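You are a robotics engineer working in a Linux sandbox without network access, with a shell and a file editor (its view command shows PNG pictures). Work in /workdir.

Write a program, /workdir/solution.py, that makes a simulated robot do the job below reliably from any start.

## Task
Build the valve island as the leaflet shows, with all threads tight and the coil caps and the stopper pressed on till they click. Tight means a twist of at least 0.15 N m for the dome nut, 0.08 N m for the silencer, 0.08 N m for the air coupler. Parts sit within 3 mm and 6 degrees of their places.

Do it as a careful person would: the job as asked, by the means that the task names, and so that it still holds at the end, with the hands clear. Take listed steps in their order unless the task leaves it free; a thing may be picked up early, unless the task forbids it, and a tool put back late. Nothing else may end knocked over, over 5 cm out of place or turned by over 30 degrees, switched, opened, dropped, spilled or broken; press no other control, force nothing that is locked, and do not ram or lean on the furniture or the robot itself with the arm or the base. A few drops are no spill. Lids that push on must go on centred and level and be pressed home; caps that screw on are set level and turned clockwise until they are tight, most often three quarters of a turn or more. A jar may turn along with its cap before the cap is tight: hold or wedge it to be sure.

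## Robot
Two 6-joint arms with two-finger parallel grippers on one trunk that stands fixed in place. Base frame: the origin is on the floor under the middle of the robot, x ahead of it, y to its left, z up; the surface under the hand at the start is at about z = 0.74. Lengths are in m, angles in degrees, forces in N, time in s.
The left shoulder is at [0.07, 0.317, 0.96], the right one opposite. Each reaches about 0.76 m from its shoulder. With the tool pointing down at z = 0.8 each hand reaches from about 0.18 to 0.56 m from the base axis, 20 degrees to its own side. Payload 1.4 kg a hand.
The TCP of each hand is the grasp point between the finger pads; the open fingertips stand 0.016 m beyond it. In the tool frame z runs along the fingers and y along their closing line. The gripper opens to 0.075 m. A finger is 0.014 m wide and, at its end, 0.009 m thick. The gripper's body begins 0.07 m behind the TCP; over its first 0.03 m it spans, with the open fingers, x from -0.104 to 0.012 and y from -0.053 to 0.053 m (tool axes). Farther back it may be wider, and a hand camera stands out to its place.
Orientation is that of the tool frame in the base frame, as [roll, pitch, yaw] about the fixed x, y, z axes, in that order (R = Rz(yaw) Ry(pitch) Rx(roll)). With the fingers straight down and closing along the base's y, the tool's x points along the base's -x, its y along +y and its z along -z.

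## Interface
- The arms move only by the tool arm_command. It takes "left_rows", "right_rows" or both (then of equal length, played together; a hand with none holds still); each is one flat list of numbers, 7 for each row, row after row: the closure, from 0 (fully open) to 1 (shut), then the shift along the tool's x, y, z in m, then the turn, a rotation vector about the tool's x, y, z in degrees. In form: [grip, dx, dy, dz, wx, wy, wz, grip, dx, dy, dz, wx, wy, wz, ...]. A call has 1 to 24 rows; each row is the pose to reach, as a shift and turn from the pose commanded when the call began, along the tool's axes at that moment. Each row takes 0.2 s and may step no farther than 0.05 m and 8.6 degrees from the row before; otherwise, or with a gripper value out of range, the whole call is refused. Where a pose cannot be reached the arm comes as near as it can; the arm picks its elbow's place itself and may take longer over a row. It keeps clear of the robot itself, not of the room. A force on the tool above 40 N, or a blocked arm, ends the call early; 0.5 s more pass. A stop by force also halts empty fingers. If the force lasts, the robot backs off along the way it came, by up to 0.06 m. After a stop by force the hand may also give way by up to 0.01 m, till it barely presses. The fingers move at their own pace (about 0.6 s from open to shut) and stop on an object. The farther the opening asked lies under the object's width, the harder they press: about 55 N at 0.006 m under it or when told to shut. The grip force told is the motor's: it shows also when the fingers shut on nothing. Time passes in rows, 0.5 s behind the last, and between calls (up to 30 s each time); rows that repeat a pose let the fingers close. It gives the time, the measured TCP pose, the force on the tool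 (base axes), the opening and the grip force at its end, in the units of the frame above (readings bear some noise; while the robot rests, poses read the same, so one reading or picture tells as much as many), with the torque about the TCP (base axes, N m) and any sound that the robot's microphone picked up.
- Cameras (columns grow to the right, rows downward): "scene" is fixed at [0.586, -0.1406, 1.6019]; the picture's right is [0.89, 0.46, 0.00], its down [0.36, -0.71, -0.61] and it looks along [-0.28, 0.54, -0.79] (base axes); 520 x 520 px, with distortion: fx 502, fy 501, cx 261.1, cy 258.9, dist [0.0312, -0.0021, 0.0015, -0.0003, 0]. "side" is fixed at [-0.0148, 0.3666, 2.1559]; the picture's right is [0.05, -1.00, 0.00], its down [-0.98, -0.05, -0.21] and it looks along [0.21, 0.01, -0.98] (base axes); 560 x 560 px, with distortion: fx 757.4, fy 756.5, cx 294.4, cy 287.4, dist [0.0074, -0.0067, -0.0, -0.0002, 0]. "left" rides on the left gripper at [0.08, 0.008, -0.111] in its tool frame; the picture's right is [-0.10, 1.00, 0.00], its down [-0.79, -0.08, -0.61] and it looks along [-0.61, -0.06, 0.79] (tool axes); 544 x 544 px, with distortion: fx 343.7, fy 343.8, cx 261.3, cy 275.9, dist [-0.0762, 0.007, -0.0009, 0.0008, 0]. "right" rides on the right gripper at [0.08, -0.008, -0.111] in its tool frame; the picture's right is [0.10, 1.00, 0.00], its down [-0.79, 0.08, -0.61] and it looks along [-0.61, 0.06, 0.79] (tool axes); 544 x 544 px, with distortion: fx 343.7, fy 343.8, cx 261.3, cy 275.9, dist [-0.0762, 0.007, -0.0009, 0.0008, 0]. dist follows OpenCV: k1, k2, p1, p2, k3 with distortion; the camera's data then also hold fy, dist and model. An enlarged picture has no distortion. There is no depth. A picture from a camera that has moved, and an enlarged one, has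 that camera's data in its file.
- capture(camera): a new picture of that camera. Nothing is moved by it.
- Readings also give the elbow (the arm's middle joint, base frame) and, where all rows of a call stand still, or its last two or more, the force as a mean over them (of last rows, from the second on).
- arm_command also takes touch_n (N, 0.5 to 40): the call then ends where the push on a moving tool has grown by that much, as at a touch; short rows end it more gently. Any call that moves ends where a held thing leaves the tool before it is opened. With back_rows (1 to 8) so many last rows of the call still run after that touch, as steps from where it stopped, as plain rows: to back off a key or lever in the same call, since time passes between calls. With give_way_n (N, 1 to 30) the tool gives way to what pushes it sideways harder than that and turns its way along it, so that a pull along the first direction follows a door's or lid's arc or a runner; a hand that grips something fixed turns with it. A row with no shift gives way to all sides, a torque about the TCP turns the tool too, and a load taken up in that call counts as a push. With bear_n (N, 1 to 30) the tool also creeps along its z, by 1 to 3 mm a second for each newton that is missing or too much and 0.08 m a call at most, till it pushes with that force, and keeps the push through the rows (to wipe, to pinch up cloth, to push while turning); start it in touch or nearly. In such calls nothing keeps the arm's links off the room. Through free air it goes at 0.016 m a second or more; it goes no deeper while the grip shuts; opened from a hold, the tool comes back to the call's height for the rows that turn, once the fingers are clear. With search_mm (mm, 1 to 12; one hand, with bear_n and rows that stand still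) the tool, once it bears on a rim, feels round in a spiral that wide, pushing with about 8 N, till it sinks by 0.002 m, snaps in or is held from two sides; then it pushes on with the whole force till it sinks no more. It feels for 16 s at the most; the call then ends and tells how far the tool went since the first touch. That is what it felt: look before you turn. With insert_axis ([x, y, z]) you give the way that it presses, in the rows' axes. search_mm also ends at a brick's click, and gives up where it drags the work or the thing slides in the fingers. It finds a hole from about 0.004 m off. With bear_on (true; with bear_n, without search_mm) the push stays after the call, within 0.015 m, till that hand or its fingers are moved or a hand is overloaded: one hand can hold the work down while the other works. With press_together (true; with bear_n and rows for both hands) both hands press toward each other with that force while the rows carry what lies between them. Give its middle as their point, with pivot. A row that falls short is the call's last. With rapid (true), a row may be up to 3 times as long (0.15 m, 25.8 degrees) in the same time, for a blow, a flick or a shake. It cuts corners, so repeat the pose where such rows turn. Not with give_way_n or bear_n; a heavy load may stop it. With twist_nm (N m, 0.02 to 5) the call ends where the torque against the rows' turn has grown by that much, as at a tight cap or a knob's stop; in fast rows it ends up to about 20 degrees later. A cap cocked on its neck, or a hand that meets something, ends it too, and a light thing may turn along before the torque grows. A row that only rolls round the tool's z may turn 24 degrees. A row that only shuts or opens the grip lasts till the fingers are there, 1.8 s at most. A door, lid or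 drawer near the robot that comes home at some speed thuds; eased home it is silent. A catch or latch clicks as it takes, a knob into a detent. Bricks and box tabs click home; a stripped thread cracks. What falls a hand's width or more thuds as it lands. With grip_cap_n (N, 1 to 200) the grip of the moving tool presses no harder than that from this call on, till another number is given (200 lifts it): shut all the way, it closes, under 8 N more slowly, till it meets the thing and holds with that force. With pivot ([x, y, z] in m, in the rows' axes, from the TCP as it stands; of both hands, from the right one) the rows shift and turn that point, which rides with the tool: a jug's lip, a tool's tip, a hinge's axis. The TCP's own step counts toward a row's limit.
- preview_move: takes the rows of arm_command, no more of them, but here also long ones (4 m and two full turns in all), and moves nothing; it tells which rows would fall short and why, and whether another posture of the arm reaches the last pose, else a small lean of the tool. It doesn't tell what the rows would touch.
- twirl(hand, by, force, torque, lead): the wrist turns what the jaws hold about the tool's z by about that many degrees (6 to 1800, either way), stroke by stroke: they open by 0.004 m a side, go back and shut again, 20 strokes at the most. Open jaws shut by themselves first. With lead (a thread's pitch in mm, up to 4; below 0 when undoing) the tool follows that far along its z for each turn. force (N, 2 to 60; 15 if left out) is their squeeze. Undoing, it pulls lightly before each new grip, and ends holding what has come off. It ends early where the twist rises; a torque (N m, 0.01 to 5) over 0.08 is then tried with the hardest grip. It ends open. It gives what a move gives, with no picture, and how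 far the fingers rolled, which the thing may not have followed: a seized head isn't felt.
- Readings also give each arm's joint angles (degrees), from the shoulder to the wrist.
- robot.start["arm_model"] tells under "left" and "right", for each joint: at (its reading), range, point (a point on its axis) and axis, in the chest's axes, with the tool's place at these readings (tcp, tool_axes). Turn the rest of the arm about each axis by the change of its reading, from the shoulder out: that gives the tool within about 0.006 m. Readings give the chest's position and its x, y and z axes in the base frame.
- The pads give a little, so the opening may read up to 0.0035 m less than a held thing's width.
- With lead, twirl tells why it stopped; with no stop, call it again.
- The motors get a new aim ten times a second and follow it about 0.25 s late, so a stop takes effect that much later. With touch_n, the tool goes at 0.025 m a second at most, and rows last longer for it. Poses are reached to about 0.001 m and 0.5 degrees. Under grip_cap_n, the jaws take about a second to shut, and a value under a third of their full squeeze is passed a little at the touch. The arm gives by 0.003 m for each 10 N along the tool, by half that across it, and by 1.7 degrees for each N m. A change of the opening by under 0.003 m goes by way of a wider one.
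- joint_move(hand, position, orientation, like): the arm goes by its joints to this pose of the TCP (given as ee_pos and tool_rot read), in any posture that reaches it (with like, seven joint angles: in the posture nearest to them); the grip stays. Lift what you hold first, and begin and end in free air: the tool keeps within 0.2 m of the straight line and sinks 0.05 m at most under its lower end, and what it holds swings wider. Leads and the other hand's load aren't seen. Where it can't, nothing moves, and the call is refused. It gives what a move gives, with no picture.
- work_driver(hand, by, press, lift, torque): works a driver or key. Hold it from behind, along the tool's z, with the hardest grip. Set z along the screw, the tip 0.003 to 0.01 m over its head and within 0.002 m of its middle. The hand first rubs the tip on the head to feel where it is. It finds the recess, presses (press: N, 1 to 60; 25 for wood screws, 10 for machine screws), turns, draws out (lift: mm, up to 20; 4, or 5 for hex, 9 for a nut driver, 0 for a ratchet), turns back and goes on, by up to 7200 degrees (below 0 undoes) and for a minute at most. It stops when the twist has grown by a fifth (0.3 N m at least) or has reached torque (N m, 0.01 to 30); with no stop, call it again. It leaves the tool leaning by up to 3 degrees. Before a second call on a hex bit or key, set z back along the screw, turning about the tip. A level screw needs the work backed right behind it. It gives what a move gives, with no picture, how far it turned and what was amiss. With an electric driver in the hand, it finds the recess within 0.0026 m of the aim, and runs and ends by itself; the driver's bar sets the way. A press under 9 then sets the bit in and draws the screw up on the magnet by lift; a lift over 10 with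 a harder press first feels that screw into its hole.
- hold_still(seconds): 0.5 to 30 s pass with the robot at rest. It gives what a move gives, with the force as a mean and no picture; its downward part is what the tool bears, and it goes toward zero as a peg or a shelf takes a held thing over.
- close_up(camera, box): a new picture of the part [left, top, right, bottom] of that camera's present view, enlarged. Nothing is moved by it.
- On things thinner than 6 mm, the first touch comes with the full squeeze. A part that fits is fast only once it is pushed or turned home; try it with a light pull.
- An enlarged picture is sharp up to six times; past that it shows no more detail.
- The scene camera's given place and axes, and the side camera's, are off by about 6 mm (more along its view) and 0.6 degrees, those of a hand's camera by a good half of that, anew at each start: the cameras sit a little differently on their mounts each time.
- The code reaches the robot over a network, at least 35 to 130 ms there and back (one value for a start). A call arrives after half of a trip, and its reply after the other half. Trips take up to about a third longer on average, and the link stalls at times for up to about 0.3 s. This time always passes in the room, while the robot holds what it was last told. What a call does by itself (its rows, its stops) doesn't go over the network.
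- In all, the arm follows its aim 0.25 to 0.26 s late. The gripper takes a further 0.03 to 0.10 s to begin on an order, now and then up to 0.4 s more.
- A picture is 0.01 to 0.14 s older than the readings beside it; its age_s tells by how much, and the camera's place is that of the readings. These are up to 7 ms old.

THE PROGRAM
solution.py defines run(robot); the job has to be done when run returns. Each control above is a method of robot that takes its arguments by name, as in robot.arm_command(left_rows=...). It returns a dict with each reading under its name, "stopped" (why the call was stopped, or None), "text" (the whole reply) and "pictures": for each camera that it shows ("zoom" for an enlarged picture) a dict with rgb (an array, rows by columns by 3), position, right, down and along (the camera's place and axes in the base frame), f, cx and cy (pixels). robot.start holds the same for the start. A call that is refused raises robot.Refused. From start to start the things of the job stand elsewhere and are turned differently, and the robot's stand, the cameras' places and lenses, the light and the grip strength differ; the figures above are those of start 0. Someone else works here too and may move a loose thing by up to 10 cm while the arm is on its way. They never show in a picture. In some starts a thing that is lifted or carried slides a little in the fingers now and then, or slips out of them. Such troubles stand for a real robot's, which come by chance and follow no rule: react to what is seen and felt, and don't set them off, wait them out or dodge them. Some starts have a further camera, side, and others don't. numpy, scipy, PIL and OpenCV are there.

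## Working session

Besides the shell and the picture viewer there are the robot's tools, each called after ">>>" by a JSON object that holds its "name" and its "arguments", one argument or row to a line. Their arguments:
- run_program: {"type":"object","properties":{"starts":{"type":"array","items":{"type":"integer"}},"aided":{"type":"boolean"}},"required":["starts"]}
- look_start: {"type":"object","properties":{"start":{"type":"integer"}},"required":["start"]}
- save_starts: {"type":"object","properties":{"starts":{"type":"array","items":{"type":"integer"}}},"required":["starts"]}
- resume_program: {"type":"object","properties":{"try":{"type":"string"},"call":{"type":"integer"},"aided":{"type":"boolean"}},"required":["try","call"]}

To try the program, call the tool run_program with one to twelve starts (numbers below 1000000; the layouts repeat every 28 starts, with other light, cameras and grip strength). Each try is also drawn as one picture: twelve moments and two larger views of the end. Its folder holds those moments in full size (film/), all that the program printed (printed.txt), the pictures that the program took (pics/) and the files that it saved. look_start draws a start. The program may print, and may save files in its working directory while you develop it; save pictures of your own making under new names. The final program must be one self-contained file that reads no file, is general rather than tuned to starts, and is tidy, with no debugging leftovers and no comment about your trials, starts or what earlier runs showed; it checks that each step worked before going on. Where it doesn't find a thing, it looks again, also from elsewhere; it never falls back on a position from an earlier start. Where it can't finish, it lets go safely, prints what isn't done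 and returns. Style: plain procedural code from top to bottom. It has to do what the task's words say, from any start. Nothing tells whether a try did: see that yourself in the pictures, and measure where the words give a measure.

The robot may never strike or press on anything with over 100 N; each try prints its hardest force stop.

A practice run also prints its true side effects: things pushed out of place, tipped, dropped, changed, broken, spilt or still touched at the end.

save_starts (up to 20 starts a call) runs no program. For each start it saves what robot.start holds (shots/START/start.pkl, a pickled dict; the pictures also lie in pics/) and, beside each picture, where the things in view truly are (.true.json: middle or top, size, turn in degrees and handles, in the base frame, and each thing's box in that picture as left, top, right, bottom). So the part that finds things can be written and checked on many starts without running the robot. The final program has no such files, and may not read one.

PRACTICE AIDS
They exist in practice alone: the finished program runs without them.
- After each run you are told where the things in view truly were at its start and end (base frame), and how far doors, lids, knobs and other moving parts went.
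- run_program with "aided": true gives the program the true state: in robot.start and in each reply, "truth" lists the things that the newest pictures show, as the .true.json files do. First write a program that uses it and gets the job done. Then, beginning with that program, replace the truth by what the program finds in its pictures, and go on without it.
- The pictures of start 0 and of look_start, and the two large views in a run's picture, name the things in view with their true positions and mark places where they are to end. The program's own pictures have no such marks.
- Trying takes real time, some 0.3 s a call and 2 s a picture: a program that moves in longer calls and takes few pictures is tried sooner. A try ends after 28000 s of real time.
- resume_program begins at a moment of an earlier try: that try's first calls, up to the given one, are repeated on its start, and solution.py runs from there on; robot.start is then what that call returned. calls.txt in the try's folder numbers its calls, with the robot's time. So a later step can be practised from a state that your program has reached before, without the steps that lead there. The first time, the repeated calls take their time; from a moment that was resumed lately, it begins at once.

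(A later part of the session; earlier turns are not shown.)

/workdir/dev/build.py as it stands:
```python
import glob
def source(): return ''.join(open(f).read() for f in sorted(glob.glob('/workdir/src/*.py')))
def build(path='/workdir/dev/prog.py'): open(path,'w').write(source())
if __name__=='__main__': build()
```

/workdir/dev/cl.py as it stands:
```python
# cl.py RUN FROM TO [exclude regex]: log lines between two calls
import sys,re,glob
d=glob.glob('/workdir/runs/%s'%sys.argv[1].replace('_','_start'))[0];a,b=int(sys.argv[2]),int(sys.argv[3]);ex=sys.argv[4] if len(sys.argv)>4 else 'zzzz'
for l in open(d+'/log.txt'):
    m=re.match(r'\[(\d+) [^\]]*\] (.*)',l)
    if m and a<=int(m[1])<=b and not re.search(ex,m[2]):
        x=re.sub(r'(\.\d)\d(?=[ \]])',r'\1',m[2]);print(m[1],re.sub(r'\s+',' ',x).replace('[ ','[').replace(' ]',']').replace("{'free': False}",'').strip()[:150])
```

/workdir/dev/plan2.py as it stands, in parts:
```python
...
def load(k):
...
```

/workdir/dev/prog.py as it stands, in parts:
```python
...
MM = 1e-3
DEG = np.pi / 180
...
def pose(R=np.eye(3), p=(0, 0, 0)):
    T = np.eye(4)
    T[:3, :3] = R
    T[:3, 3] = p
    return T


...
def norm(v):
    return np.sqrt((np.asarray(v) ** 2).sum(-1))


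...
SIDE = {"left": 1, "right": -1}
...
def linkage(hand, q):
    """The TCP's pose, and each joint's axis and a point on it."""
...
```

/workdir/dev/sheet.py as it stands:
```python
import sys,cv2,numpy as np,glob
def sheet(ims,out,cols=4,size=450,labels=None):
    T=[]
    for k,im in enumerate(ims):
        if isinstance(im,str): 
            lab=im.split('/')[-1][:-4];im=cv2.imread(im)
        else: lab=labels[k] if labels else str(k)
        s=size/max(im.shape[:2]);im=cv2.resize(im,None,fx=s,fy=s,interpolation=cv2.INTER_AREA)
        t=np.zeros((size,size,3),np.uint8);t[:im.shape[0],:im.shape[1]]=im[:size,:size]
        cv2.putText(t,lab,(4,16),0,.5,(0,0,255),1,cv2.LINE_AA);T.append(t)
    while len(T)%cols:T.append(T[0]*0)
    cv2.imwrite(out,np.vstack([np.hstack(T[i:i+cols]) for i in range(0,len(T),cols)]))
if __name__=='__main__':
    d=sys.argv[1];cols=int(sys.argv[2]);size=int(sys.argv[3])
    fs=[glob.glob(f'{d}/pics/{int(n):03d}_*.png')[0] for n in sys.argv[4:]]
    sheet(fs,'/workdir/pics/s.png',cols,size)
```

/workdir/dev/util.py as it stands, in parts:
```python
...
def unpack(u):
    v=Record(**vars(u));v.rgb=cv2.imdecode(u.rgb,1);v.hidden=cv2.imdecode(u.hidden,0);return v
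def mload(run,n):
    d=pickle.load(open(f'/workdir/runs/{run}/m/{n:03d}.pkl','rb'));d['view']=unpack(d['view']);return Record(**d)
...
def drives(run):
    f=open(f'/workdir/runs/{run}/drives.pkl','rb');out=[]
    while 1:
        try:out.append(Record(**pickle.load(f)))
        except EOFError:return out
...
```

View /workdir/dev/v.png

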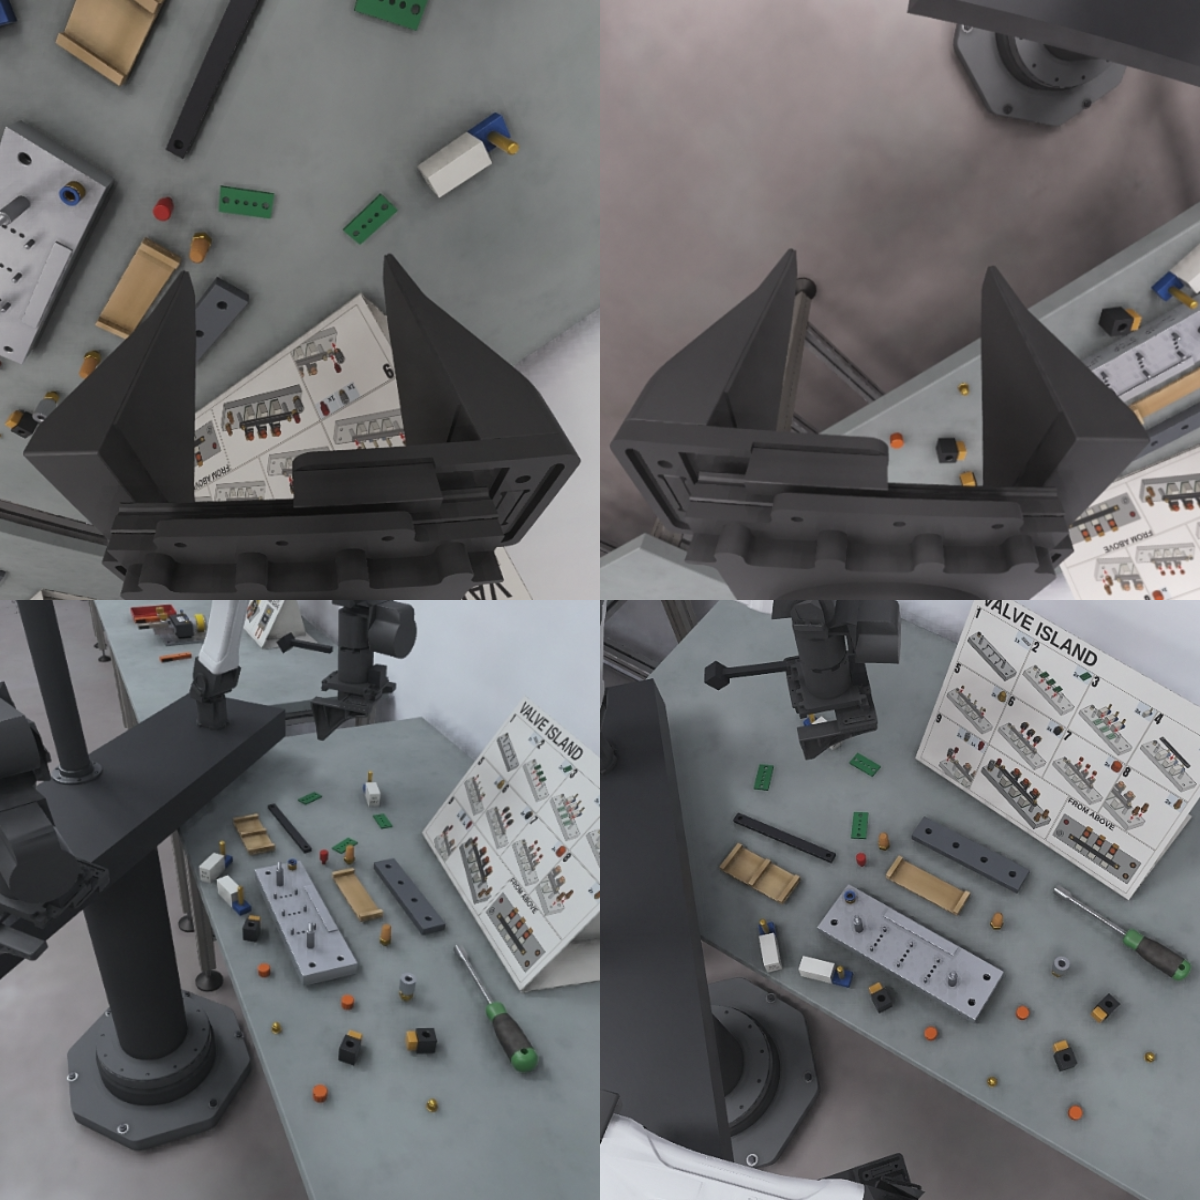

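```bash
cd /workdir; cat > dev/t.py <<'EOF'
from util import *
for k in range(28):
    s=pickle.load(open(f'/workdir/shots/{k}/start.pkl','rb'))
    print(k,{c:np.round(p['position'],2).tolist() for c,p in s['pictures'].items() if c in('scene','side')})
for r in ['029_start39','030_start67']:print(json.load(open(f'/workdir/runs/{r}/pics/000_scene.json'))['position'])
EOF
OMP_NUM_THREADS=1 python dev/t.py; sed -n 106,169p src/a_geometry.py; sed -n 1,130p src/i_routes.py
```

```text
0 {'scene': [0.59, -0.14, 1.6], 'side': [-0.01, 0.37, 2.16]}
1 {'scene': [0.3, -0.55, 1.69], 'side': [0.28, 0.24, 1.8]}
2 {'scene': [0.66, -0.34, 1.45], 'side': [-0.22, 1.41, 1.11]}
3 {'scene': [0.45, -0.96, 1.49], 'side': [0.25, -0.26, 1.87]}
4 {'scene': [0.22, -0.73, 1.51], 'side': [0.72, -0.09, 1.79]}
5 {'scene': [0.67, 0.81, 1.42], 'side': [0.34, 0.26, 1.8]}
6 {'scene': [0.63, 0.76, 1.39], 'side': [0.12, 0.18, 1.77]}
7 {'scene': [-0.0, 0.89, 1.53], 'side': [0.24, 0.38, 1.8]}
8 {'scene': [0.77, -0.7, 1.61], 'side': [0.12, -0.45, 2.15]}
9 {'scene': [0.49, -0.8, 1.36], 'side': [0.29, -0.16, 1.81]}
10 {'scene': [0.92, -1.06, 1.56], 'side': [0.49, -0.3, 1.8]}
11 {'scene': [0.79, -0.79, 1.44], 'side': [0.37, -0.45, 1.79]}
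12 {'scene': [0.06, -0.91, 1.13], 'side': [0.17, 0.08, 1.82]}
13 {'scene': [0.56, -0.82, 1.42], 'side': [0.32, -0.37, 1.8]}
14 {'scene': [0.58, -0.83, 1.49], 'side': [0.27, -0.14, 1.88]}
15 {'scene': [0.11, -0.35, 1.72], 'side': [0.24, 0.3, 1.91]}
16 {'scene': [0.02, 0.77, 1.62], 'side': [0.14, 0.23, 2.15]}
17 {'scene': [0.62, -0.86, 1.82], 'side': [0.49, -0.21, 1.81]}
18 {'scene': [-0.16, 1.26, 1.61], 'side': [0.02, 0.46, 2.11]}
19 {'scene': [0.91, -0.38, 1.68], 'side': [0.2, 0.06, 2.18]}
20 {'scene': [0.24, 1.12, 1.35], 'side': [0.48, 0.49, 2.15]}
21 {'scene': [0.81, -1.02, 1.79], 'side': [0.29, -0.41, 1.79]}
22 {'scene': [0.53, -0.66, 1.53], 'side': [0.37, 0.0, 1.81]}
23 {'scene': [0.58, -0.56, 1.62], 'side': [0.26, -0.26, 2.13]}
24 {'scene': [0.71, -0.13, 1.56], 'side': [0.27, 0.25, 1.77]}
25 {'scene': [0.39, 0.69, 1.56], 'side': [0.25, 0.37, 2.16]}
26 {'scene': [0.86, 0.71, 1.48], 'side': [0.36, 0.4, 2.13]}
27 {'scene': [0.34, 1.03, 1.62], 'side': [0.11, 0.69, 2.14]}
[0.5069, -0.7945, 1.5475]
[0.7889, -0.7779, 1.4538]
def shoulder(hand):
    return np.array([0.06, 0.3 * SIDE[hand], 0.96])


def linkage(hand, q):
    """The TCP's pose, and each joint's axis and a point on it."""
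    heading = turn(2, q[0])
    upper = heading @ turn(1, q[1])
    fore = upper @ turn(1, q[2] - np.pi / 2)
    pitch = fore @ turn(1, q[3] - np.pi / 2)
    roll = pitch @ turn(0, q[4]) @ turn(2, q[5])
    p0 = shoulder(hand)
    p1 = p0 + heading[:, 0] * 0.02
    p2 = p1 + upper[:, 2] * UPPER_ARM
    p3 = p2 + fore @ FOREARM
    p4 = p3 - pitch[:, 2] * WRIST
    axes = np.array([UP, heading[:, 1], heading[:, 1], heading[:, 1], pitch[:, 0], roll[:, 2]])
    return pose(roll @ FINGERS_DOWN, p4 + roll @ WRIST_TO_TCP), axes, np.array([p0, p1, p2, p3, p4, p4])


def forward(hand, q):
    return linkage(hand, q)[0]


def jacobian(hand, q):
    T, axes, points = linkage(hand, q)
    return np.vstack([np.cross(axes, T[:3, 3] - points).T, axes.T])


def backward(hand, T):
    """Joint angles for one TCP pose or for many; the elbow is straight where it is out of reach."""
    R = T[..., :3, :3] @ FINGERS_DOWN
    wrist = T[..., :3, 3] - R @ WRIST_TO_TCP - shoulder(hand)
    heading = np.arctan2(wrist[..., 1], wrist[..., 0])
    c, s = np.cos(heading)[..., None], np.sin(heading)[..., None]
    ahead, across = c * R[..., 0, :] + s * R[..., 1, :], c * R[..., 1, :] - s * R[..., 0, :]
    pitch = np.arctan2(ahead[..., 2], R[..., 2, 2])
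    out = np.hypot(wrist[..., 0], wrist[..., 1]) - 0.02 + WRIST * np.sin(pitch)
    up = wrist[..., 2] + WRIST * np.cos(pitch)
    fore = norm(FOREARM)
    bend = np.arccos(np.clip((out ** 2 + up ** 2 - UPPER_ARM ** 2 - fore ** 2) / (2 * UPPER_ARM * fore), -1, 1))
    lift = np.arctan2(out, up) - np.arctan2(fore * np.sin(bend), UPPER_ARM + fore * np.cos(bend))
    elbow = bend + np.arctan2(FOREARM[2], FOREARM[0])
    return np.stack([heading, lift, elbow, pitch + np.pi - lift - elbow,
                     -np.arcsin(np.clip(across[..., 2], -1, 1)), np.arctan2(across[..., 0], across[..., 1])], -1)


def bent(q, elbow):
    """Postures with the elbow at another angle, and the hand drawn in or out accordingly."""
    return q + (elbow - q[..., 2:3]) * np.array([0, -0.49, 1, -0.51, 0, 0])


def weight_torque(q):
    """Torque of the arm's own weight on each joint, for one posture or for many."""
    lift, fore, pitch = q[..., 1], q[..., 1] + q[..., 2] - np.pi / 2, q[..., 1] + q[..., 2] + q[..., 3] - np.pi
    wrist = 0.147 * np.cos(pitch) - np.sin(pitch) * (1.02 + 0.55 * np.cos(q[..., 4]))
    elbow = wrist + 20.6 * (FOREARM[0] * np.cos(fore) + FOREARM[2] * np.sin(fore))
    return np.stack([0 * lift, elbow + 8.16 * np.sin(lift), elbow, wrist,
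                     -0.55 * np.sin(q[..., 4]) * np.cos(pitch), 0 * lift], -1)


def joints_read(reply, hand):
    q, side = np.array(reply[hand + "_joint angles"]) * DEG, SIDE[hand]
    return np.array([-side * q[0], q[1], q[3], q[4], side * (q[5] - np.pi / 2), side * q[6]])


# ---------------------------------------------------------------- keeping clear of things

FIXED_COLUMNS = np.array([[0.0415, 0, 1, 0, 0.1265, 0.434, 0, 0.868, 0.795], [-0.04, 0, 1, 0, 0, 0, 0.05, 2.5, 0]])
FOLDED = np.array([0, -5, 102, 72, 0, 0]) * DEG
PARKED = 95 * DEG


def hand_balls(opening):
    """Balls (x, y, z, radius) in the tool frame that hold the fingers, the gripper's body, the camera and the wrist."""
    balls = []
    for z in (16, 12.5, 9, 5, 1, -3, -8, -13, -19, -26, -34, -44, -58):
        heel, thick = np.interp(z, [-44, 16], [-95, -7]), np.interp(z, [-44, -2, 16], [21, 9, 5])
        balls += [(x, side * (opening / 2 / MM + y), z, 0.05 * (16 - z))
                  for x in np.linspace(heel, 7, 4) for y in (0.2 * thick, thick) for side in (-1, 1)]
    balls += [(x, y, -76, 12) for x in np.linspace(-98, 6, 6) for y in np.linspace(-47, 47, 6)]
    balls += [(x, y, -130, 21) for x in (72, 88) for y in (-10, 10)] + [(x, 0, -150, 16) for x in (20, 45)]
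    balls += [(-44, 0, z, 52) for z in (-125, -170, -215)]
    return np.array(balls) * MM


def arm_balls(hand, q):
    """Middles and radii of coarse balls that hold a whole arm."""
    T, _, (base, lift, elbow, wrist, _, _) = linkage(hand, q)
    k = np.linspace(0, 1, 7)[:, None]
    hand_points = apply(T, np.array([[-44, 0, -170], [-44, 0, -120], [-44, 25, -70], [-44, -25, -70], [-15, 25, -20], [-15, -25, -20], [70, 0, -135]]) * MM)
    return (np.vstack([base - 0.06 * UP, lift + (elbow - lift) * k, elbow + (wrist - elbow) * k, hand_points]),
            np.r_[np.full(15, 0.055), 0.06, 0.06, 0.065, 0.065, 0.04, 0.04, 0.035])


def obstacles(cell, without=()):
    return np.vstack([FIXED_COLUMNS] + [columns_of(t) for t in cell.things if all(t is not other for other in without)])


def clearance(columns, poses, balls):
    """The narrowest gap between the balls and the columns at each tool pose; gaps over 3 cm are not told apart."""
    gaps = np.full(len(poses), 0.03)
    for first in range(0, len(poses), 64):
        some = poses[first:first + 64]
        points = (balls[:, :3] @ some[:, :3, :3].transpose(0, 2, 1) + some[:, None, :3, 3]).astype(np.float32)
        low = points[..., 2] - balls[:, 3]
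        x, y = points[..., 0], points[..., 1]
        for column in columns:
            reach = norm(column[4:6]) + column[6] + 0.03 + balls[:, 3]
            i, j = np.nonzero((low < column[7] + 0.03) & (abs(x - column[0]) < reach) & (abs(y - column[1]) < reach))
            if len(i):
                np.minimum.at(gaps, first + i, gap_to(column[None], points[i, j]) - balls[j, 3])
    return gaps


def above_table(poses, balls):
    return (poses[:, 2, :3] @ balls[:, :3].T - balls[:, 3]).min(1) + poses[:, 2, 3] - TABLE


def room_in_joints(q):
    """How far postures are from the nearest joint limit."""
    return np.minimum(q - LOWEST, HIGHEST - q).min(-1)


def gap_to_itself(hand, postures):
    """How much more room the hand has, at each posture, from the platform, the shoulder and the upper arm than the robot insists on."""
    balls = hand_balls(0.04)
    balls = balls[balls[:, 0] < 0.06]
    gaps = np.ones(len(postures))
    for k, q in enumerate(postures):
        T, _, (base, lift, elbow, *_) = linkage(hand, q)
        if min(T[0, 3], T[0, 3] - 0.2 * T[0, 2]) < 0.33:
            points, own = apply(T, balls[:, :3]), np.vstack([np.linspace(base - 0.1 * UP, base, 4), np.linspace(lift, elbow, 8)])
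            to_arm = (norm(points[:, None] - own) - np.repeat([0.085, 0.073], [4, 8])).min(1)
            gaps[k] = (np.minimum(gap_to(FIXED_COLUMNS, points) - 2 * MM, to_arm) - balls[:, 3]).min()
    return gaps


def gaps_along(cell, hand, postures, columns):
    """The narrowest gap of the hand, its load and the forearm at each of some postures."""
    arm = cell.arms[hand]
    balls = np.vstack([hand_balls(max(arm.width, arm.opening)), np.c_[arm.load, np.zeros(len(arm.load))]])
    poses = np.array([tool_pose(cell, hand, q=q) for q in postures])
    gaps = np.minimum(clearance(columns, poses, balls), above_table(poses, balls))
    forearms = np.array([arm_balls(hand, q)[0][8:15] for q in postures])
    gaps = np.minimum(gaps, gap_to(columns[columns[:, 7] > 0.85], forearms).min(1) - 0.055)
    return np.minimum(gaps, 3 * gap_to_itself(hand, postures))


def raised(cell, hand, q, height):
    """The posture with the tool lifted to a height, and drawn in as far as that needs."""
    T = tool_pose(cell, hand, q=q)
    inward = (shoulder(hand) - T[:3, 3]) * [1, 1, 0]
    trials = joints_for(cell, hand, np.array([moved(T, UP * max(height - T[2, 3], 0) + inward * k) for k in np.arange(0, 0.4, 0.02)]))
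    good = np.flatnonzero((room_in_joints(trials) > 0) & (trials[:, 2] > STRETCHED + 5 * DEG))
    return trials[good[0]] if len(good) else q


def route(cell, hand, goal, without=()):
    """Joint readings, row by row, on a short way to a posture that keeps clear of things."""
    arm, columns = cell.arms[hand], obstacles(cell, without)
    wanted = 0.022 if arm.calibrated else 0.03
    ends = gaps_along(cell, hand, [arm.q, goal], columns) - 3 * MM
    lifts = [[raised(cell, hand, q, height) for q in (arm.q, goal)] for height in (0.83, 0.87, 0.92, 0.98)]
    folded = [FOLDED + q * [1, 0, 0, 0, 0, 1] for q in (arm.q, goal)]
    choices = [[], *lifts[:3], [lifts[1][0], (folded[0] + folded[1]) / 2, lifts[1][1]], lifts[3],
               [lifts[2][0], *folded, lifts[2][1]], [lifts[3][0], *folded, lifts[3][1]]]
    best, widest = None, -np.inf
    for stops in choices:
        stops = [arm.q, *stops, goal]
        rows = [q for a, b in zip(stops, stops[1:]) if norm(b - a) > 0.1 * DEG for q in swing(hand, a, b)] or [goal]
        fine = np.array([a + (b - a) * k for a, b in zip([arm.q] + rows, rows) for k in (0.5, 1)])
        places = np.array([forward(hand, q)[:3, 3] for q in [arm.q, *fine]])
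        leeway = np.minimum(ends[0] + 0.3 * norm((places[1:] - places[0])[:, :2]), ends[1] + 0.3 * norm((places[1:] - places[-1])[:, :2]))
        margin = (gaps_along(cell, hand, fine, columns) - np.minimum(leeway, wanted)).min()
        if margin > widest:
            best, widest = rows, margin
        if margin >= -1e-6:
            break
    return best


def park(cell, hand):
    """Folds an arm away to its own side."""
    goal = FOLDED + [SIDE[hand] * PARKED, 0, 0, 0, 0, 0]
    if abs(cell.arms[hand].q - goal).max() > 8 * DEG:
        drive(cell, hand, [row(q) for q in route(cell, hand, goal)])


def travel(cell, hand, goal, opening=None, without=(), ending=()):
    """Takes an arm to a posture and on through some more, after moving the other arm out of the way.

    Before it stretches out, the arm stops once, so that its aim is known well enough not to overreach.
    """
```

```bash
cd /workdir; cat > dev/t.py <<'EOF'
from util import *
np.set_printoptions(precision=0)
for run in ['029_start39','030_start67']:
    D=drives(run)
    for i,d in enumerate(D):
        h=d.hand;q=d.q1
        if h=='right' and q[1]>66*DEG and d.t1<1000:
            T,ax,P=linkage(h,q)
            print(run[9:],i,'q',q/DEG,'dq',(q-d.rows[-1][0])/DEG,'F',d.F,'elb',P[2]/MM,'wr',P[3]/MM,'tcp',T[:3,3]/MM)
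print('others')
for run in sorted(os.path.basename(d) for d in glob.glob('/workdir/runs/02[6-9]*')+glob.glob('/workdir/runs/030*')):
    if run[-2:] in('39','67') or not os.path.exists('/workdir/runs/%s/drives.pkl'%run):continue
    for h in SIDE:
        Q=np.array([d.q1 for d in drives(run) if d.hand==h and d.q1[1]>70*DEG]).reshape(-1,6)/DEG
        if len(Q):print(run,h,len(Q),'q1',Q[:,0].min().round(),Q[:,0].max().round(),'q2max',Q[:,1].max().round(),'elbmin',Q[:,2].min().round())
EOF
OMP_NUM_THREADS=1 python dev/t.py | sed 's/\. / /g; s/\.\]/]/g; s/  */ /g'; grep -A20 "^420 " runs/030_start67/texts.txt | grep right
```

```text
39 42 q [70 72 40 29 6 -3] dq [ 1 1 0 0 -0 0] F [1 1 0] elb [ 153 -46 1043] wr [ 238 189 1009] tcp [261 307 797]
39 43 q [71 74 40 25 1 -5] dq [ 0 1 -1 1 -0 0] F [-1 -3 2] elb [ 150 -42 1035] wr [232 193 991] tcp [266 314 782]
39 44 q [71 73 42 23 -1 -6] dq [-0 -0 -1 2 0 0] F [-0 -6 7] elb [ 148 -42 1037] wr [228 192 990] tcp [267 315 782]
39 45 q [71 70 38 28 -1 -6] dq [-0 -0 -1 1 -0 0] F [2 3 0] elb [ 146 -46 1050] wr [ 226 193 1033] tcp [267 322 830]
39 82 q [54 66 46 34 6 4] dq [-0 -1 1 -1 -0 0] F [-2 -2 -0] elb [ 215 -89 1067] wr [ 363 111 1028] tcp [408 196 803]
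39 83 q [54 67 48 31 4 4] dq [ 0 -0 1 -1 -0 0] F [ 0 -1 1] elb [ 213 -87 1064] wr [ 358 114 1013] tcp [407 197 789]
39 92 q [ 60 66 50 56 2 -103] dq [ 0 -0 1 -1 -0 -0] F [-3 -4 0] elb [ 191 -74 1066] wr [ 315 139 1011] tcp [292 200 776]
39 93 q [ 60 67 51 55 1 -104] dq [-0 -0 0 0 0 0] F [ 1 -1 5] elb [ 191 -72 1064] wr [ 312 141 1003] tcp [292 198 767]
39 173 q [ 1 74 37 24 -7 -19] dq [ 1 1 1 -1 -1 -1] F [ 2 1 -1] elb [ 333 -294 1035] wr [ 583 -288 1005] tcp [ 728 -291 808]
39 174 q [-4 69 36 37 12 -2] dq [ 1 -3 4 -3 -1 -1] F [-9 0 -1] elb [ 326 -317 1054] wr [ 578 -333 1048] tcp [ 691 -304 835]
39 177 q [-8 74 40 16 37 25] dq [ 1 1 -1 -1 0 -2] F [ 2 -0 -2] elb [ 331 -338 1033] wr [ 577 -372 988] tcp [ 727 -308 816]
39 178 q [-9 76 36 18 40 27] dq [-0 -3 7 -4 4 -0] F [-20 2 7] elb [ 333 -344 1023] wr [ 579 -383 985] tcp [ 728 -313 815]
39 180 q [ 4 69 50 36 5 114] dq [ 2 -4 15 -6 3 -3] F [-5 -0 3] elb [ 326 -281 1055] wr [ 569 -264 990] tcp [ 692 -281 779]
39 181 q [ 3 68 54 13 -16 -49] dq [ 2 -3 11 -4 2 -3] F [-6 -2 4] elb [ 324 -284 1059] wr [ 563 -270 979] tcp [ 713 -273 785]
39 182 q [ 4 69 53 14 -19 -49] dq [ 2 -5 11 -2 2 -2] F [-10 1 11] elb [ 326 -280 1054] wr [ 565 -263 974] tcp [ 714 -275 781]
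39 183 q [ 5 71 50 15 -23 -50] dq [ 3 -6 11 -1 -0 -1] F [-13 0 16] elb [ 328 -275 1046] wr [ 568 -253 970] tcp [ 716 -274 777]
39 186 q [ -6 66 58 21 12 -100] dq [ 1 -1 6 -4 3 -2] F [-4 0 1] elb [ 321 -327 1065] wr [ 555 -352 976] tcp [ 697 -289 793]
39 187 q [ -6 73 44 29 6 -100] dq [-0 -1 2 1 2 0] F [-5 0 0] elb [ 331 -329 1038] wr [ 575 -356 981] tcp [ 719 -312 790]
39 188 q [ -5 76 35 29 2 -102] dq [ 0 -2 -1 -1 1 -1] F [-16 -0 9] elb [ 335 -325 1026] wr [ 584 -348 997] tcp [ 749 -313 821]
39 189 q [ -4 67 44 28 2 -103] dq [ 1 2 -5 3 -0 -1] F [ 5 -1 -0] elb [ 322 -319 1064] wr [ 572 -338 1034] tcp [ 738 -301 859]
39 191 q [ -10 77 37 35 25 -114] dq [ 0 0 3 -1 1 -1] F [-5 1 -0] elb [ 334 -346 1018] wr [ 578 -387 971] tcp [ 715 -301 803]
39 193 q [-11 72 50 15 54 71] dq [-0 1 1 -3 1 -0] F [-5 1 -0] elb [ 326 -351 1042] wr [ 561 -396 963] tcp [ 710 -312 804]
39 194 q [-11 77 38 26 55 74] dq [-0 1 -0 1 1 -0] F [-4 0 0] elb [ 332 -353 1019] wr [ 575 -400 970] tcp [ 714 -314 804]
39 195 q [ 1 69 38 30 -23 -28] dq [-2 -4 7 -1 0 1] F [-23 -1 -2] elb [ 326 -295 1055] wr [ 578 -291 1040] tcp [ 710 -334 841]
39 198 q [ -3 74 33 40 7 114] dq [ -3 5 -10 4 0 2] F [-5 -1 4] elb [ 334 -312 1031] wr [ 585 -324 1014] tcp [ 729 -351 817]
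39 199 q [ -7 66 46 41 8 115] dq [-3 1 -1 3 0 4] F [ 3 -0 -0] elb [ 320 -332 1066] wr [ 568 -362 1028] tcp [ 689 -395 818]
67 65 q [70 71 40 28 6 -3] dq [ 0 1 -0 0 -0 0] F [-1 -0 -0] elb [ 154 -47 1046] wr [ 242 187 1013] tcp [268 308 803]
67 66 q [71 72 41 24 1 -5] dq [ 0 -0 -0 0 -0 0] F [ 0 -2 1] elb [ 149 -45 1043] wr [ 232 191 1004] tcp [269 318 799]
67 67 q [71 73 42 22 -1 -6] dq [-0 0 -1 0 0 0] F [ 0 -2 4] elb [ 148 -42 1038] wr [227 192 988] tcp [268 319 783]
67 68 q [71 70 40 26 -1 -6] dq [-0 -1 1 -0 0 0] F [-1 -1 -0] elb [ 146 -47 1052] wr [ 227 191 1026] tcp [268 319 823]
67 106 q [54 67 47 34 6 4] dq [ 0 0 0 0 -0 -0] F [-2 -2 1] elb [ 214 -88 1064] wr [ 360 113 1020] tcp [402 194 793]
67 107 q [54 67 48 32 4 3] dq [-0 0 -1 1 -0 -0] F [ 1 -1 1] elb [ 213 -86 1063] wr [ 356 115 1012] tcp [403 196 787]
67 116 q [ 60 66 50 57 2 -103] dq [-0 -0 0 -0 0 0] F [-2 -3 1] elb [ 192 -74 1067] wr [ 316 139 1015] tcp [293 199 780]
67 117 q [ 60 67 51 55 1 -104] dq [-0 0 0 -0 0 0] F [-2 -4 0] elb [ 190 -72 1064] wr [ 312 141 1004] tcp [293 200 767]
67 194 q [-2 71 42 17 6 -2] dq [ 0 1 -1 1 -0 1] F [3 0 1] elb [ 329 -309 1046] wr [ 578 -318 1006] tcp [ 733 -304 818]
67 195 q [-3 72 38 22 8 -1] dq [ 0 -4 8 -0 1 0] F [-27 2 3] elb [ 331 -312 1041] wr [ 581 -324 1011] tcp [ 729 -305 818]
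67 199 q [-4 71 42 21 15 5] dq [-0 -2 5 -2 2 -0] F [ 1 -0 -1] elb [ 329 -319 1047] wr [ 577 -336 1008] tcp [ 719 -307 813]
67 200 q [-5 76 41 13 17 6] dq [-0 3 0 -0 1 -0] F [ 3 -1 2] elb [ 335 -323 1025] wr [ 580 -343 968] tcp [ 736 -312 785]
67 201 q [-7 76 37 18 30 21] dq [ 0 0 2 -0 0 0] F [-1 1 -2] elb [ 334 -335 1024] wr [ 581 -367 984] tcp [ 734 -315 807]
67 202 q [-6 77 39 13 24 17] dq [-0 -0 2 -1 0 0] F [-3 1 1] elb [ 336 -329 1018] wr [ 581 -354 964] tcp [ 739 -315 785]
67 203 q [-5 78 39 12 21 16] dq [ 0 -0 1 -1 0 -0] F [-4 -0 1] elb [ 337 -325 1015] wr [ 582 -347 958] tcp [ 743 -314 780]
67 204 q [-6 79 37 12 21 16] dq [-0 0 -0 -0 0 -0] F [-3 0 0] elb [ 338 -327 1012] wr [ 583 -351 959] tcp [ 744 -319 781]
67 205 q [-5 75 39 20 21 16] dq [ 0 -1 4 2 -0 -0] F [-20 2 -0] elb [ 333 -325 1030] wr [ 581 -348 985] tcp [ 725 -314 793]
others
026_start1 right 1 q1 37.0 37.0 q2max 70.0 elbmin 28.0
028_start13 right 7 q1 -0.0 13.0 q2max 78.0 elbmin 35.0
028_start22 left 4 q1 -22.0 -20.0 q2max 73.0 elbmin 36.0
029_start31 left 10 q1 -61.0 -55.0 q2max 75.0 elbmin 20.0
029_start31 right 53 q1 5.0 48.0 q2max 88.0 elbmin 17.0
029_start35 left 3 q1 26.0 27.0 q2max 81.0 elbmin 16.0
029_start43 left 10 q1 -2.0 23.0 q2max 78.0 elbmin 28.0
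029_start44 left 11 q1 -10.0 39.0 q2max 78.0 elbmin 24.0
029_start52 left 6 q1 2.0 58.0 q2max 72.0 elbmin 33.0
030_start29 left 11 q1 -30.0 -5.0 q2max 80.0 elbmin 26.0
030_start29 right 14 q1 9.0 28.0 q2max 78.0 elbmin 25.0
030_start32 left 7 q1 -60.0 -21.0 q2max 78.0 elbmin 35.0
030_start34 left 20 q1 -25.0 0.0 q2max 83.0 elbmin 29.0
030_start37 left 11 q1 -15.0 -11.0 q2max 80.0 elbmin 36.0
030_start37 right 4 q1 14.0 16.0 q2max 84.0 elbmin 31.0
030_start47 left 8 q1 -22.0 -20.0 q2max 88.0 elbmin 24.0
030_start47 right 12 q1 2.0 16.0 q2max 83.0 elbmin 31.0
030_start50 left 4 q1 -12.0 -10.0 q2max 76.0 elbmin 37.0
030_start50 right 4 q1 7.0 20.0 q2max 75.0 elbmin 24.0
030_start59 right 64 q1 6.0 52.0 q2max 86.0 elbmin 22.0
420 arm_command {'right_rows': 10} 
right_ee_pos: [0.7299, -0.3046, 0.8189]
right_tool_rot: [170.3, 47.7, 175.9]
right_ft_force: [-27.0, 1.9, 3.0]
right_moment: [-0.06, 0.01, -0.02]
right_gripper_width: 0.0337
right_gripper_force: 0.0
right_joint angles: [-2.6, 72.1, 0.0, 38.5, 21.6, 81.5, 1.1]
right_elbow: [0.3289, -0.3131, 1.0391]
right joints allow a turn about the tool's z of: [110.0, -120.0]
```

```bash
cd /workdir; ls runs/030_start67/pics | awk -F_ '$1>=200 && $1<=215' | grep png | tr '\n' ' '; ls runs/030_start67/pics | wc -l; python - <<'EOF'
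import sys;sys.path.insert(0,'/workdir/dev')
from util import *
import glob
fs=[glob.glob('/workdir/runs/030_start67/m/%03d_*.jpg'%n)[0] for n in (183,184,185,190)]
a=[cv2.resize(cv2.imread(f),(400,400)) for f in fs]
for f in sorted(glob.glob('/workdir/runs/030_start67/stock*.pkl')):
    d=pickle.load(open(f,'rb'));v=unpack(d['view'])
    if v.hand=='right' and 700<d['cell'].clock+60<900 and len(a)<6:a.append(cv2.resize(v.rgb[:,:,::-1],(400,400)));print(f,d['cell'].clock,d['cell'].arms['right'].q/DEG)
while len(a)<6:a.append(a[0]*0)
cv2.imwrite('/workdir/dev/v.png',np.vstack([np.hstack(a[:3]),np.hstack(a[3:6])]))
c=pickle.load(open('/workdir/runs/030_start67/mishap451.pkl','rb'))
for t in c.things:
    if t.seat is None:print(t.kind,np.round(t.pose[:3,3]/MM),end='; ')
EOF
```

```text
204_zoom.png 206_right.png 207_zoom.png 209_zoom.png 211_zoom.png 750
/workdir/runs/030_start67/stock02.pkl 694.636449974 [-2.6 72.1 38.5 21.6  8.5 -1.1]
/workdir/runs/030_start67/stock03.pkl 700.821580489 [ 3.1 61.4 57.  44.5 23.9 85.2]
leaflet [664.  71. 740.]; long rest [493.   6. 740.]; wide rest [248. 104. 740.]; holder [572.  39. 740.]; driver [677. -63. 768.]; coil [ 596. -309.  740.]; coil [ 375. -153.  740.]; silencer [448.  95. 740.]; stopper [407.  72. 748.]; silencer [573. -85. 740.]; cap [ 563. -227.  740.]; cap [ 428. -218.  740.]; cap [ 583. -379.  740.]; coupler [ 634. -183.  740.]; coil [ 680. -255.  740.]; nut [ 709. -336.  752.]; 
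```

View /workdir/dev/v.png

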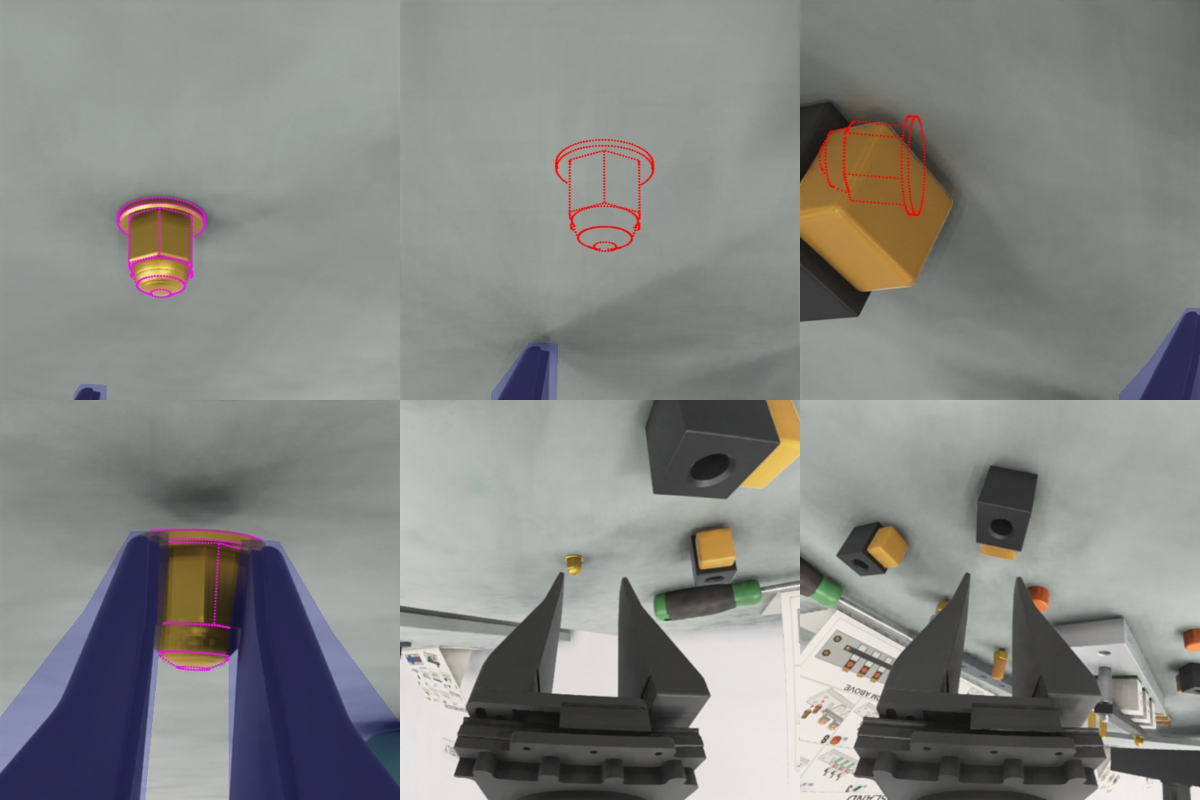

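```bash
cd /workdir; sed -n '/^41[6-9] \|^42[0-4] /p' runs/030_start67/calls.txt | cut -c1-150; python - <<'EOF'
import sys;sys.path.insert(0,'/workdir/dev')
from util import *
d=mload('030_start67',184);v=d.view;print(v.pose[:3,3],v.pose[:3,2],v.f,v.c)
w=unpack(pickle.load(open('/workdir/runs/030_start67/stock02.pkl','rb'))['view']);print(w.pose[:3,3],w.pose[:3,2],w.f,w.c)
for f in sorted(glob.glob('/workdir/runs/030_start67/pics/*.json'),key=lambda f:int(f.split('/')[-1].split('_')[0])):
    p=json.load(open(f))
    if abs(p['position'][1]+.31)<.03 and abs(p['position'][0]-.6)<.03 and p['position'][2]<.9:print(f[-14:],p['position'],np.round(p['along'],3),p.get('age_s'))
EOF
```

```text
416 742.3 s close_up
417 747.0 s arm_command
418 749.5 s arm_command
419 749.6 s close_up
420 752.5 s arm_command
421 752.6 s close_up
422 753.9 s capture
423 766.3 s arm_command
424 766.4 s close_up
[ 0.57 -0.35  0.82] [ 0.97  0.11 -0.21] [1578.8 1578.8] [376.6 664.9]
[ 0.57 -0.35  0.82] [ 0.97  0.11 -0.21] [343.7 343.8] [261.3 275.9]
/466_zoom.json [0.5942, -0.3161, 0.8251] [ 0.99  0.09 -0.04] 0.043
/468_zoom.json [0.5896, -0.3213, 0.8284] [ 0.99  0.12 -0.08] 0.051
469_right.json [0.5799, -0.3208, 0.8078] [ 0.98  0.12 -0.15] 0.036
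/814_zoom.json [0.5714, -0.296, 0.8251] [ 0.83  0.55 -0.06] 0.04
/816_zoom.json [0.582, -0.3082, 0.8184] [ 0.82  0.56 -0.06] 0.038
/818_zoom.json [0.5805, -0.3007, 0.8004] [ 0.85  0.53 -0.09] 0.04
/822_zoom.json [0.5851, -0.2991, 0.8279] [ 0.87  0.49 -0.07] 0.052
```

```bash
cd /workdir; cat > dev/t.py <<'EOF'
from util import *
for run in sorted(os.path.basename(d) for d in glob.glob('/workdir/runs/029*')+glob.glob('/workdir/runs/030*')):
    calls=[l.split() for l in open(f'/workdir/runs/{run}/calls.txt') if l[0].isdigit()]
    P={}
    for f in glob.glob(f'/workdir/runs/{run}/pics/*.json'):
        b=os.path.basename(f)
        if 'true' in b:continue
        P.setdefault(int(b.split('_')[0]),{})[b.split('_')[1][:-5]]=json.load(open(f))
    ks=sorted(P);out=[]
    for a,b in zip(ks,ks[1:]):
        if b==a+1 and len(P[a])==1 and len(P[b])==1:
            p,q=[list(P[x].values())[0] for x in (a,b)];d=norm(np.array(p['position'])-q['position'])
            if .002<d<.08 and p['position'][2]<1.2:out.append('%d:%.0f'%(a,d/MM))
    print(run,len(ks),out[:20])
EOF
OMP_NUM_THREADS=1 python dev/t.py; ls runs/030_start67/pics | sort -n | grep png | awk -F_ '$1>=460 && $1<=474' | tr '\n' ' '; cat runs/030_start67/pics/468_zoom.json; grep -n -A22 "^def shoot" src/h_looking.py
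```

```text
029_start31 280 ['371:2']
029_start35 319 []
029_start39 229 ['476:29', '534:2', '570:18']
029_start43 311 []
029_start44 299 []
029_start52 299 ['125:2']
030_start29 501 ['83:3', '349:2', '850:2']
030_start32 247 []
030_start33 430 ['241:2']
030_start34 373 ['1256:3']
030_start37 684 []
030_start41 216 []
030_start47 872 ['20:2']
030_start50 327 []
030_start59 281 []
030_start67 372 ['468:23']
462_right.png 463_zoom.png 466_zoom.png 468_zoom.png 469_right.png 472_zoom.png 473_right.png {"position": [0.5896, -0.3213, 0.8284], "right": [-0.1158, 0.9923, 0.0438], "down": [0.089, -0.0334, 0.9955], "along": [0.9893, 0.1192, -0.0843], "f": 1578.8, "cx": 376.6, "cy": 664.9, "age_s": 0.051}41:def shoot(cell, hand, middle=None, radius=0.0):
42-    """A picture from a hand's camera: its whole view, or an enlarged one of a ball."""
43-    lens = cell.lenses[hand]
44-    if middle is None:
45-        view = view_of(cell.robot.capture(camera=hand)["pictures"][hand])
46-    else:
47-        size = len(lens.rgb)
48-        seen = apply(inverse(camera_pose(cell, hand)), middle)
49-        half = np.clip(radius * lens.f[0] * norm(seen) / max(seen[2], 0.02) ** 2, size / 12, size / 2)
50-        centre = np.clip(project(lens, seen), half, size - half)
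51-        view = view_of(cell.robot.close_up(camera=hand, box=[*map(float, centre - half), *map(float, centre + half)])["pictures"]["zoom"])
52-    view.pose, view.hand = camera_pose(cell, hand), hand
53-    hide_robot(cell, view, hand)
54-    colour = bench_colour(cell, view) if middle is None else None
55-    lens.tables += [] if colour is None else [colour]
56-    colours = np.array(lens.tables or cell.lenses["scene"].tables)
57-    view.table = np.median(colours / colours.mean(1)[:, None], 0) * np.median(colours.mean(1))
58-    if colour is not None:
59-        view.table *= np.clip(colour.mean() / view.table.mean(), 0.7, 1.4)
60-    else:
61-        allow_for_exposure(view, cell.things)
62-    return view
63-
```

```bash
cd /workdir; cat > dev/t.py <<'EOF'
from util import *
np.set_printoptions(precision=0)
for run in sorted(os.path.basename(d) for d in glob.glob('/workdir/runs/029*')+glob.glob('/workdir/runs/030*')):
  for h in SIDE:
    out=[]
    for i,d in enumerate(drives(run)):
        q=d.q1;g=d.rows[-1][0]
        if d.hand==h and min(g[2],q[2])<37*DEG:
            out.append('%.0f>%.0f%s'%(g[2]/DEG,q[2]/DEG,'(F%.0f)'%norm(d.F) if norm(d.F)>9 else ''))
    if out:print(run,h[0],len(out),' '.join(out[:26]))
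EOF
OMP_NUM_THREADS=1 python dev/t.py; python dev/cl.py 030_67 774 783 'STOCK|RECOVER'; python dev/cl.py 030_67 838 848 'STOCK|RECOVER'; grep -B1 -A3 "broke" runs/030_start67/log.txt | cut -c1-200 | head
```

```text
029_start31 l 15 31>32 35>38 39>37 37>35 36>36 35>34 32>33 30>29 31>32 32>31 31>32 27>25 34>31 37>37 26>20
029_start31 r 41 0>22 33>28 32>30 35>33 28>30 29>44 35>56 36>55(F9) 0>20 43>27 40>32 32>37 22>29 41>28 29>28 38>31 34>28 39>35 36>30 33>35 32>28 29>22 31>33 37>34 29>20 21>21
029_start35 l 4 31>30 0>16 24>22 26>70(F14)
029_start39 r 9 36>37 32>36(F9) 29>36(F22) 35>50 36>35(F19) 35>37 31>38(F23) 34>36 43>33
029_start43 l 6 34>34 33>30 33>34 33>34 33>34 29>28
029_start43 r 2 33>31 31>32
029_start44 l 8 37>37 37>37 34>33 32>31 30>30 32>30 24>24 35>34
029_start44 r 1 34>34
029_start52 l 1 32>33
030_start29 l 9 26>26 26>27 28>28 24>26 33>27 30>32 34>33(F13) 36>36 30>31
030_start29 r 8 33>32 36>35 28>25 31>31 37>38 35>36 37>37 31>31
030_start32 l 3 36>36 38>37 36>35
030_start34 l 14 35>35 36>35 36>35 34>34 30>30 32>33 34>34 30>29 32>33 34>34 34>33 34>33 34>33 34>34
030_start34 r 1 36>36
030_start37 l 2 37>37 37>36
030_start37 r 4 32>36 33>33 33>32 33>31
030_start47 l 10 38>34 40>36 20>24 26>26 26>28 26>25 26>28 26>24 26>26 26>27
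030_start47 r 6 37>34 36>36 34>33 33>31 26>36 38>37
030_start50 l 1 37>37
030_start50 r 3 36>36 36>35 20>24
030_start59 r 37 35>36 35>34 29>33 35>36 32>31 38>35 37>37 36>38 33>32 28>25 30>31 33>35 28>22 36>37 32>36 31>31 25>24 18>22 30>33 28>29 23>23 31>34 35>36 30>27 25>25 31>32
030_start67 r 11 31>38(F27) 37>42 35>37 37>39 35>39(F20) 28>32 34>32 36>36 15>37(F20) 22>36(F35) 35>38(F16)
774 drive right 4 err [0.5 0.5 0.4] dq [-0.0 -0.1 0.3 -0.4 0.2 -0.0] F [0.2 0.3 0.1] Mz 0.0 w 46.0 z 24.9
775 shut coil from 46.0 to 21.1 (22.0) site in tool [-0.5 -0.6 7.1]
776 drive right 4 err [-0.9 -0.6 -0.2] dq [0.0 -0.1 0.3 -0.1 -0.3 -0.0] F [-1.2 -0.8 -1.1] Mz 0.0 w 21.1 z 58.9
777 measure 316 coil OK q 0.6 sup 117 strain 4.8 moved [-0.1 0.3 -0.4] [1.9 0.3 0.2]
778 drive right 20 err [-2.6 1.0 -3.2] dq [0.3 -0.3 1.4 -0.8 -0.2 -0.0] F [-3.3 -1.3 -0.8] Mz -0.0 w 21.1 z 133.7
779 drive right 13 err [33.0 15.9 -0.8] dq [-0.0 -1.7 3.7 -11.0 -0.0 0.1] F [-1.1 -0.7 -1.3] Mz 0.0 w 21.1 z 114.8
780 measure 317 work FAIL q 0.1 sup 120 strain -1.0 moved [0. 0. 0.] [0. 0. 0.]
780 measure 318 work FAIL q 0.7 sup 658 strain 69.4 moved [0. 0. 0.] [0. 0. 0.]
780 measure 319 work FAIL q 0.7 sup 663 strain 52.3 moved [0. 0. 0.] [0. 0. 0.]
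780 MISHAP RuntimeError('the manifold is not where it was') in ['fetch', 'enter', 'look_at_seat', 'find_work']
781 MISHAP RuntimeError('a pose was out of reach') in ['free_hands', 'regain_manifold', 'look_at', 'travel', 'drive']
782 drive right 11 err [-52.5 -28.0 -11.4] dq [-0.7 -1.0 5.5 8.7 3.2 -1.1] F [1.3 0.9 -0.2] Mz 0.0 w 21.1 z 184.2
783 measure 320 work OK q 0.7 sup 299 strain 0.3 moved [-0.0 0.0 0.4] [0.1 -0.0 0.]
783 release cost 0.7 [255. -10.] lean 0 up 1.0
838 measure 332 coil OK q 0.7 sup 127 strain 4.2 moved [-0.2 1.0 0.1] [1.4 0.3 0.6]
839 drive right 9 err [0.3 -4.2 -7.1] dq [-0.6 0.8 0.2 -0.1 0.3 -0.0] F [-2.1 -1.5 -0.8] Mz 0.0 w 20.9 z 128.4
840 drive right 11 err [11.5 12.7 -9.5] dq [0.4 1.0 0.0 -4.2 0.7 -0.2] F [2.3 1.4 -1.4] Mz 0.0 w 20.9 z 107.9
841 measure 333 work FAIL q 0.7 sup 776 strain 53.9 moved [0. 0. 0.] [0. 0. 0.]
841 measure 334 work OK q 0.7 sup 781 strain 37.4 moved [3.3 12.9 3.8] [0.2 0.0 -0.]
842 measure 335 work OK q 0.6 sup 561 strain 3.5 moved [-0.1 -0.0 -0.0] [-0.1 0.0 0.1]
842 measure 336 coil OK q 0.7 sup 154 strain 0.7 moved [-0.0 0.1 -0.0] [0.2 0.1 0.2]
842 seat off [-6.0 5.4 40.6] [3.8 3.2 0.7] F [2.3 1.4 -1.4] M [0.0 -0.0 0.0] w 20.9
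843 drive right 10 err [15.7 12.2 -23.5] dq [-0. -8.1 21.5 -19.1 1.3 0.7] F [-17. -8.2 -5.4] Mz 0.0 w 20.9 z 83.0
844 measure 337 work FAIL q 0.1 sup 131 strain -1.0 moved [0. 0. 0.] [0. 0. 0.]
845 measure 338 work FAIL q 0.1 sup 195 strain -1.0 moved [0. 0. 0.] [0. 0. 0.]
845 measure 339 work OK q 0.7 sup 870 strain 37.3 moved [2.0 3.9 3.6] [0.3 -0.0 -0.3]
845 measure 340 coil OK q 0.7 sup 143 strain 0.2 moved [-0.0 0.0 -0.0] [0.0 0.0 0.1]
845 seat off [-0.5 19.6 15.7] [6.3 1.0 1.4] F [-17. -8.2 -5.4] M [0.0 -0.1 0.0] w 20.9
846 STOP arm_command stopped in row 7 (right hand): the arm was blocked; the commanded pose is now the measured one
846 MISHAP RuntimeError('stopped in row 7 (right hand): the arm was blocked; the commanded pose is now the measured one') in ['fetch', 'enter', 'close_in'
847 drive right 4 err [7.8 -2.1 -40.2] dq [-0.6 -2.0 13.2 -12.0 -0.1 -0.3] F [-31.7 -14.8 3.6] Mz 0.0 w 20.9 z 78.0
847 release cost 0.6 [265. -22.] lean 0 up 1.0
848 drive right 22 err [38.2 25.0 -18.1] dq [-0.7 3.3 -1.2 -10.4 -4.1 0.6] F [-0.7 4.4 15.1] Mz -0.0 w 21.0 z 23.0
[889 1693/3479/270] plan coil right cost 12.7 w 36 tilt 62 relay askew 11 coil [397. -50.  40.] up [ 0.99 -0.15 -0.06]
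[890 1693/3992/270] MISHAP Refused('the controller broke the call off; the robot may have moved') in ['fetch', 'take', 'hover_over', 'arrive', 'travel', 'drive', 'call', 'call', '_answer']
[890 1693/3992/270] RECOVER
[891 1724/3999/270]   drive right 4  err [-14.81 -22.04   5.59] dq [-0.38 -2.52  3.29  2.95 -1.59  0.83] F [-0.3  0.1 -0.4] Mz -0.04 w 37.9 z 121.4 T
[892 1729/4002/270]   drive right 22  err [ 13.26  -1.66 -21.38] dq [ 2.5  3.8  1.4 -0.9  0.3 -2. ] F [ 0.2 -1.1  0.5] Mz 0.01 w 37.9 z 245.6 
```

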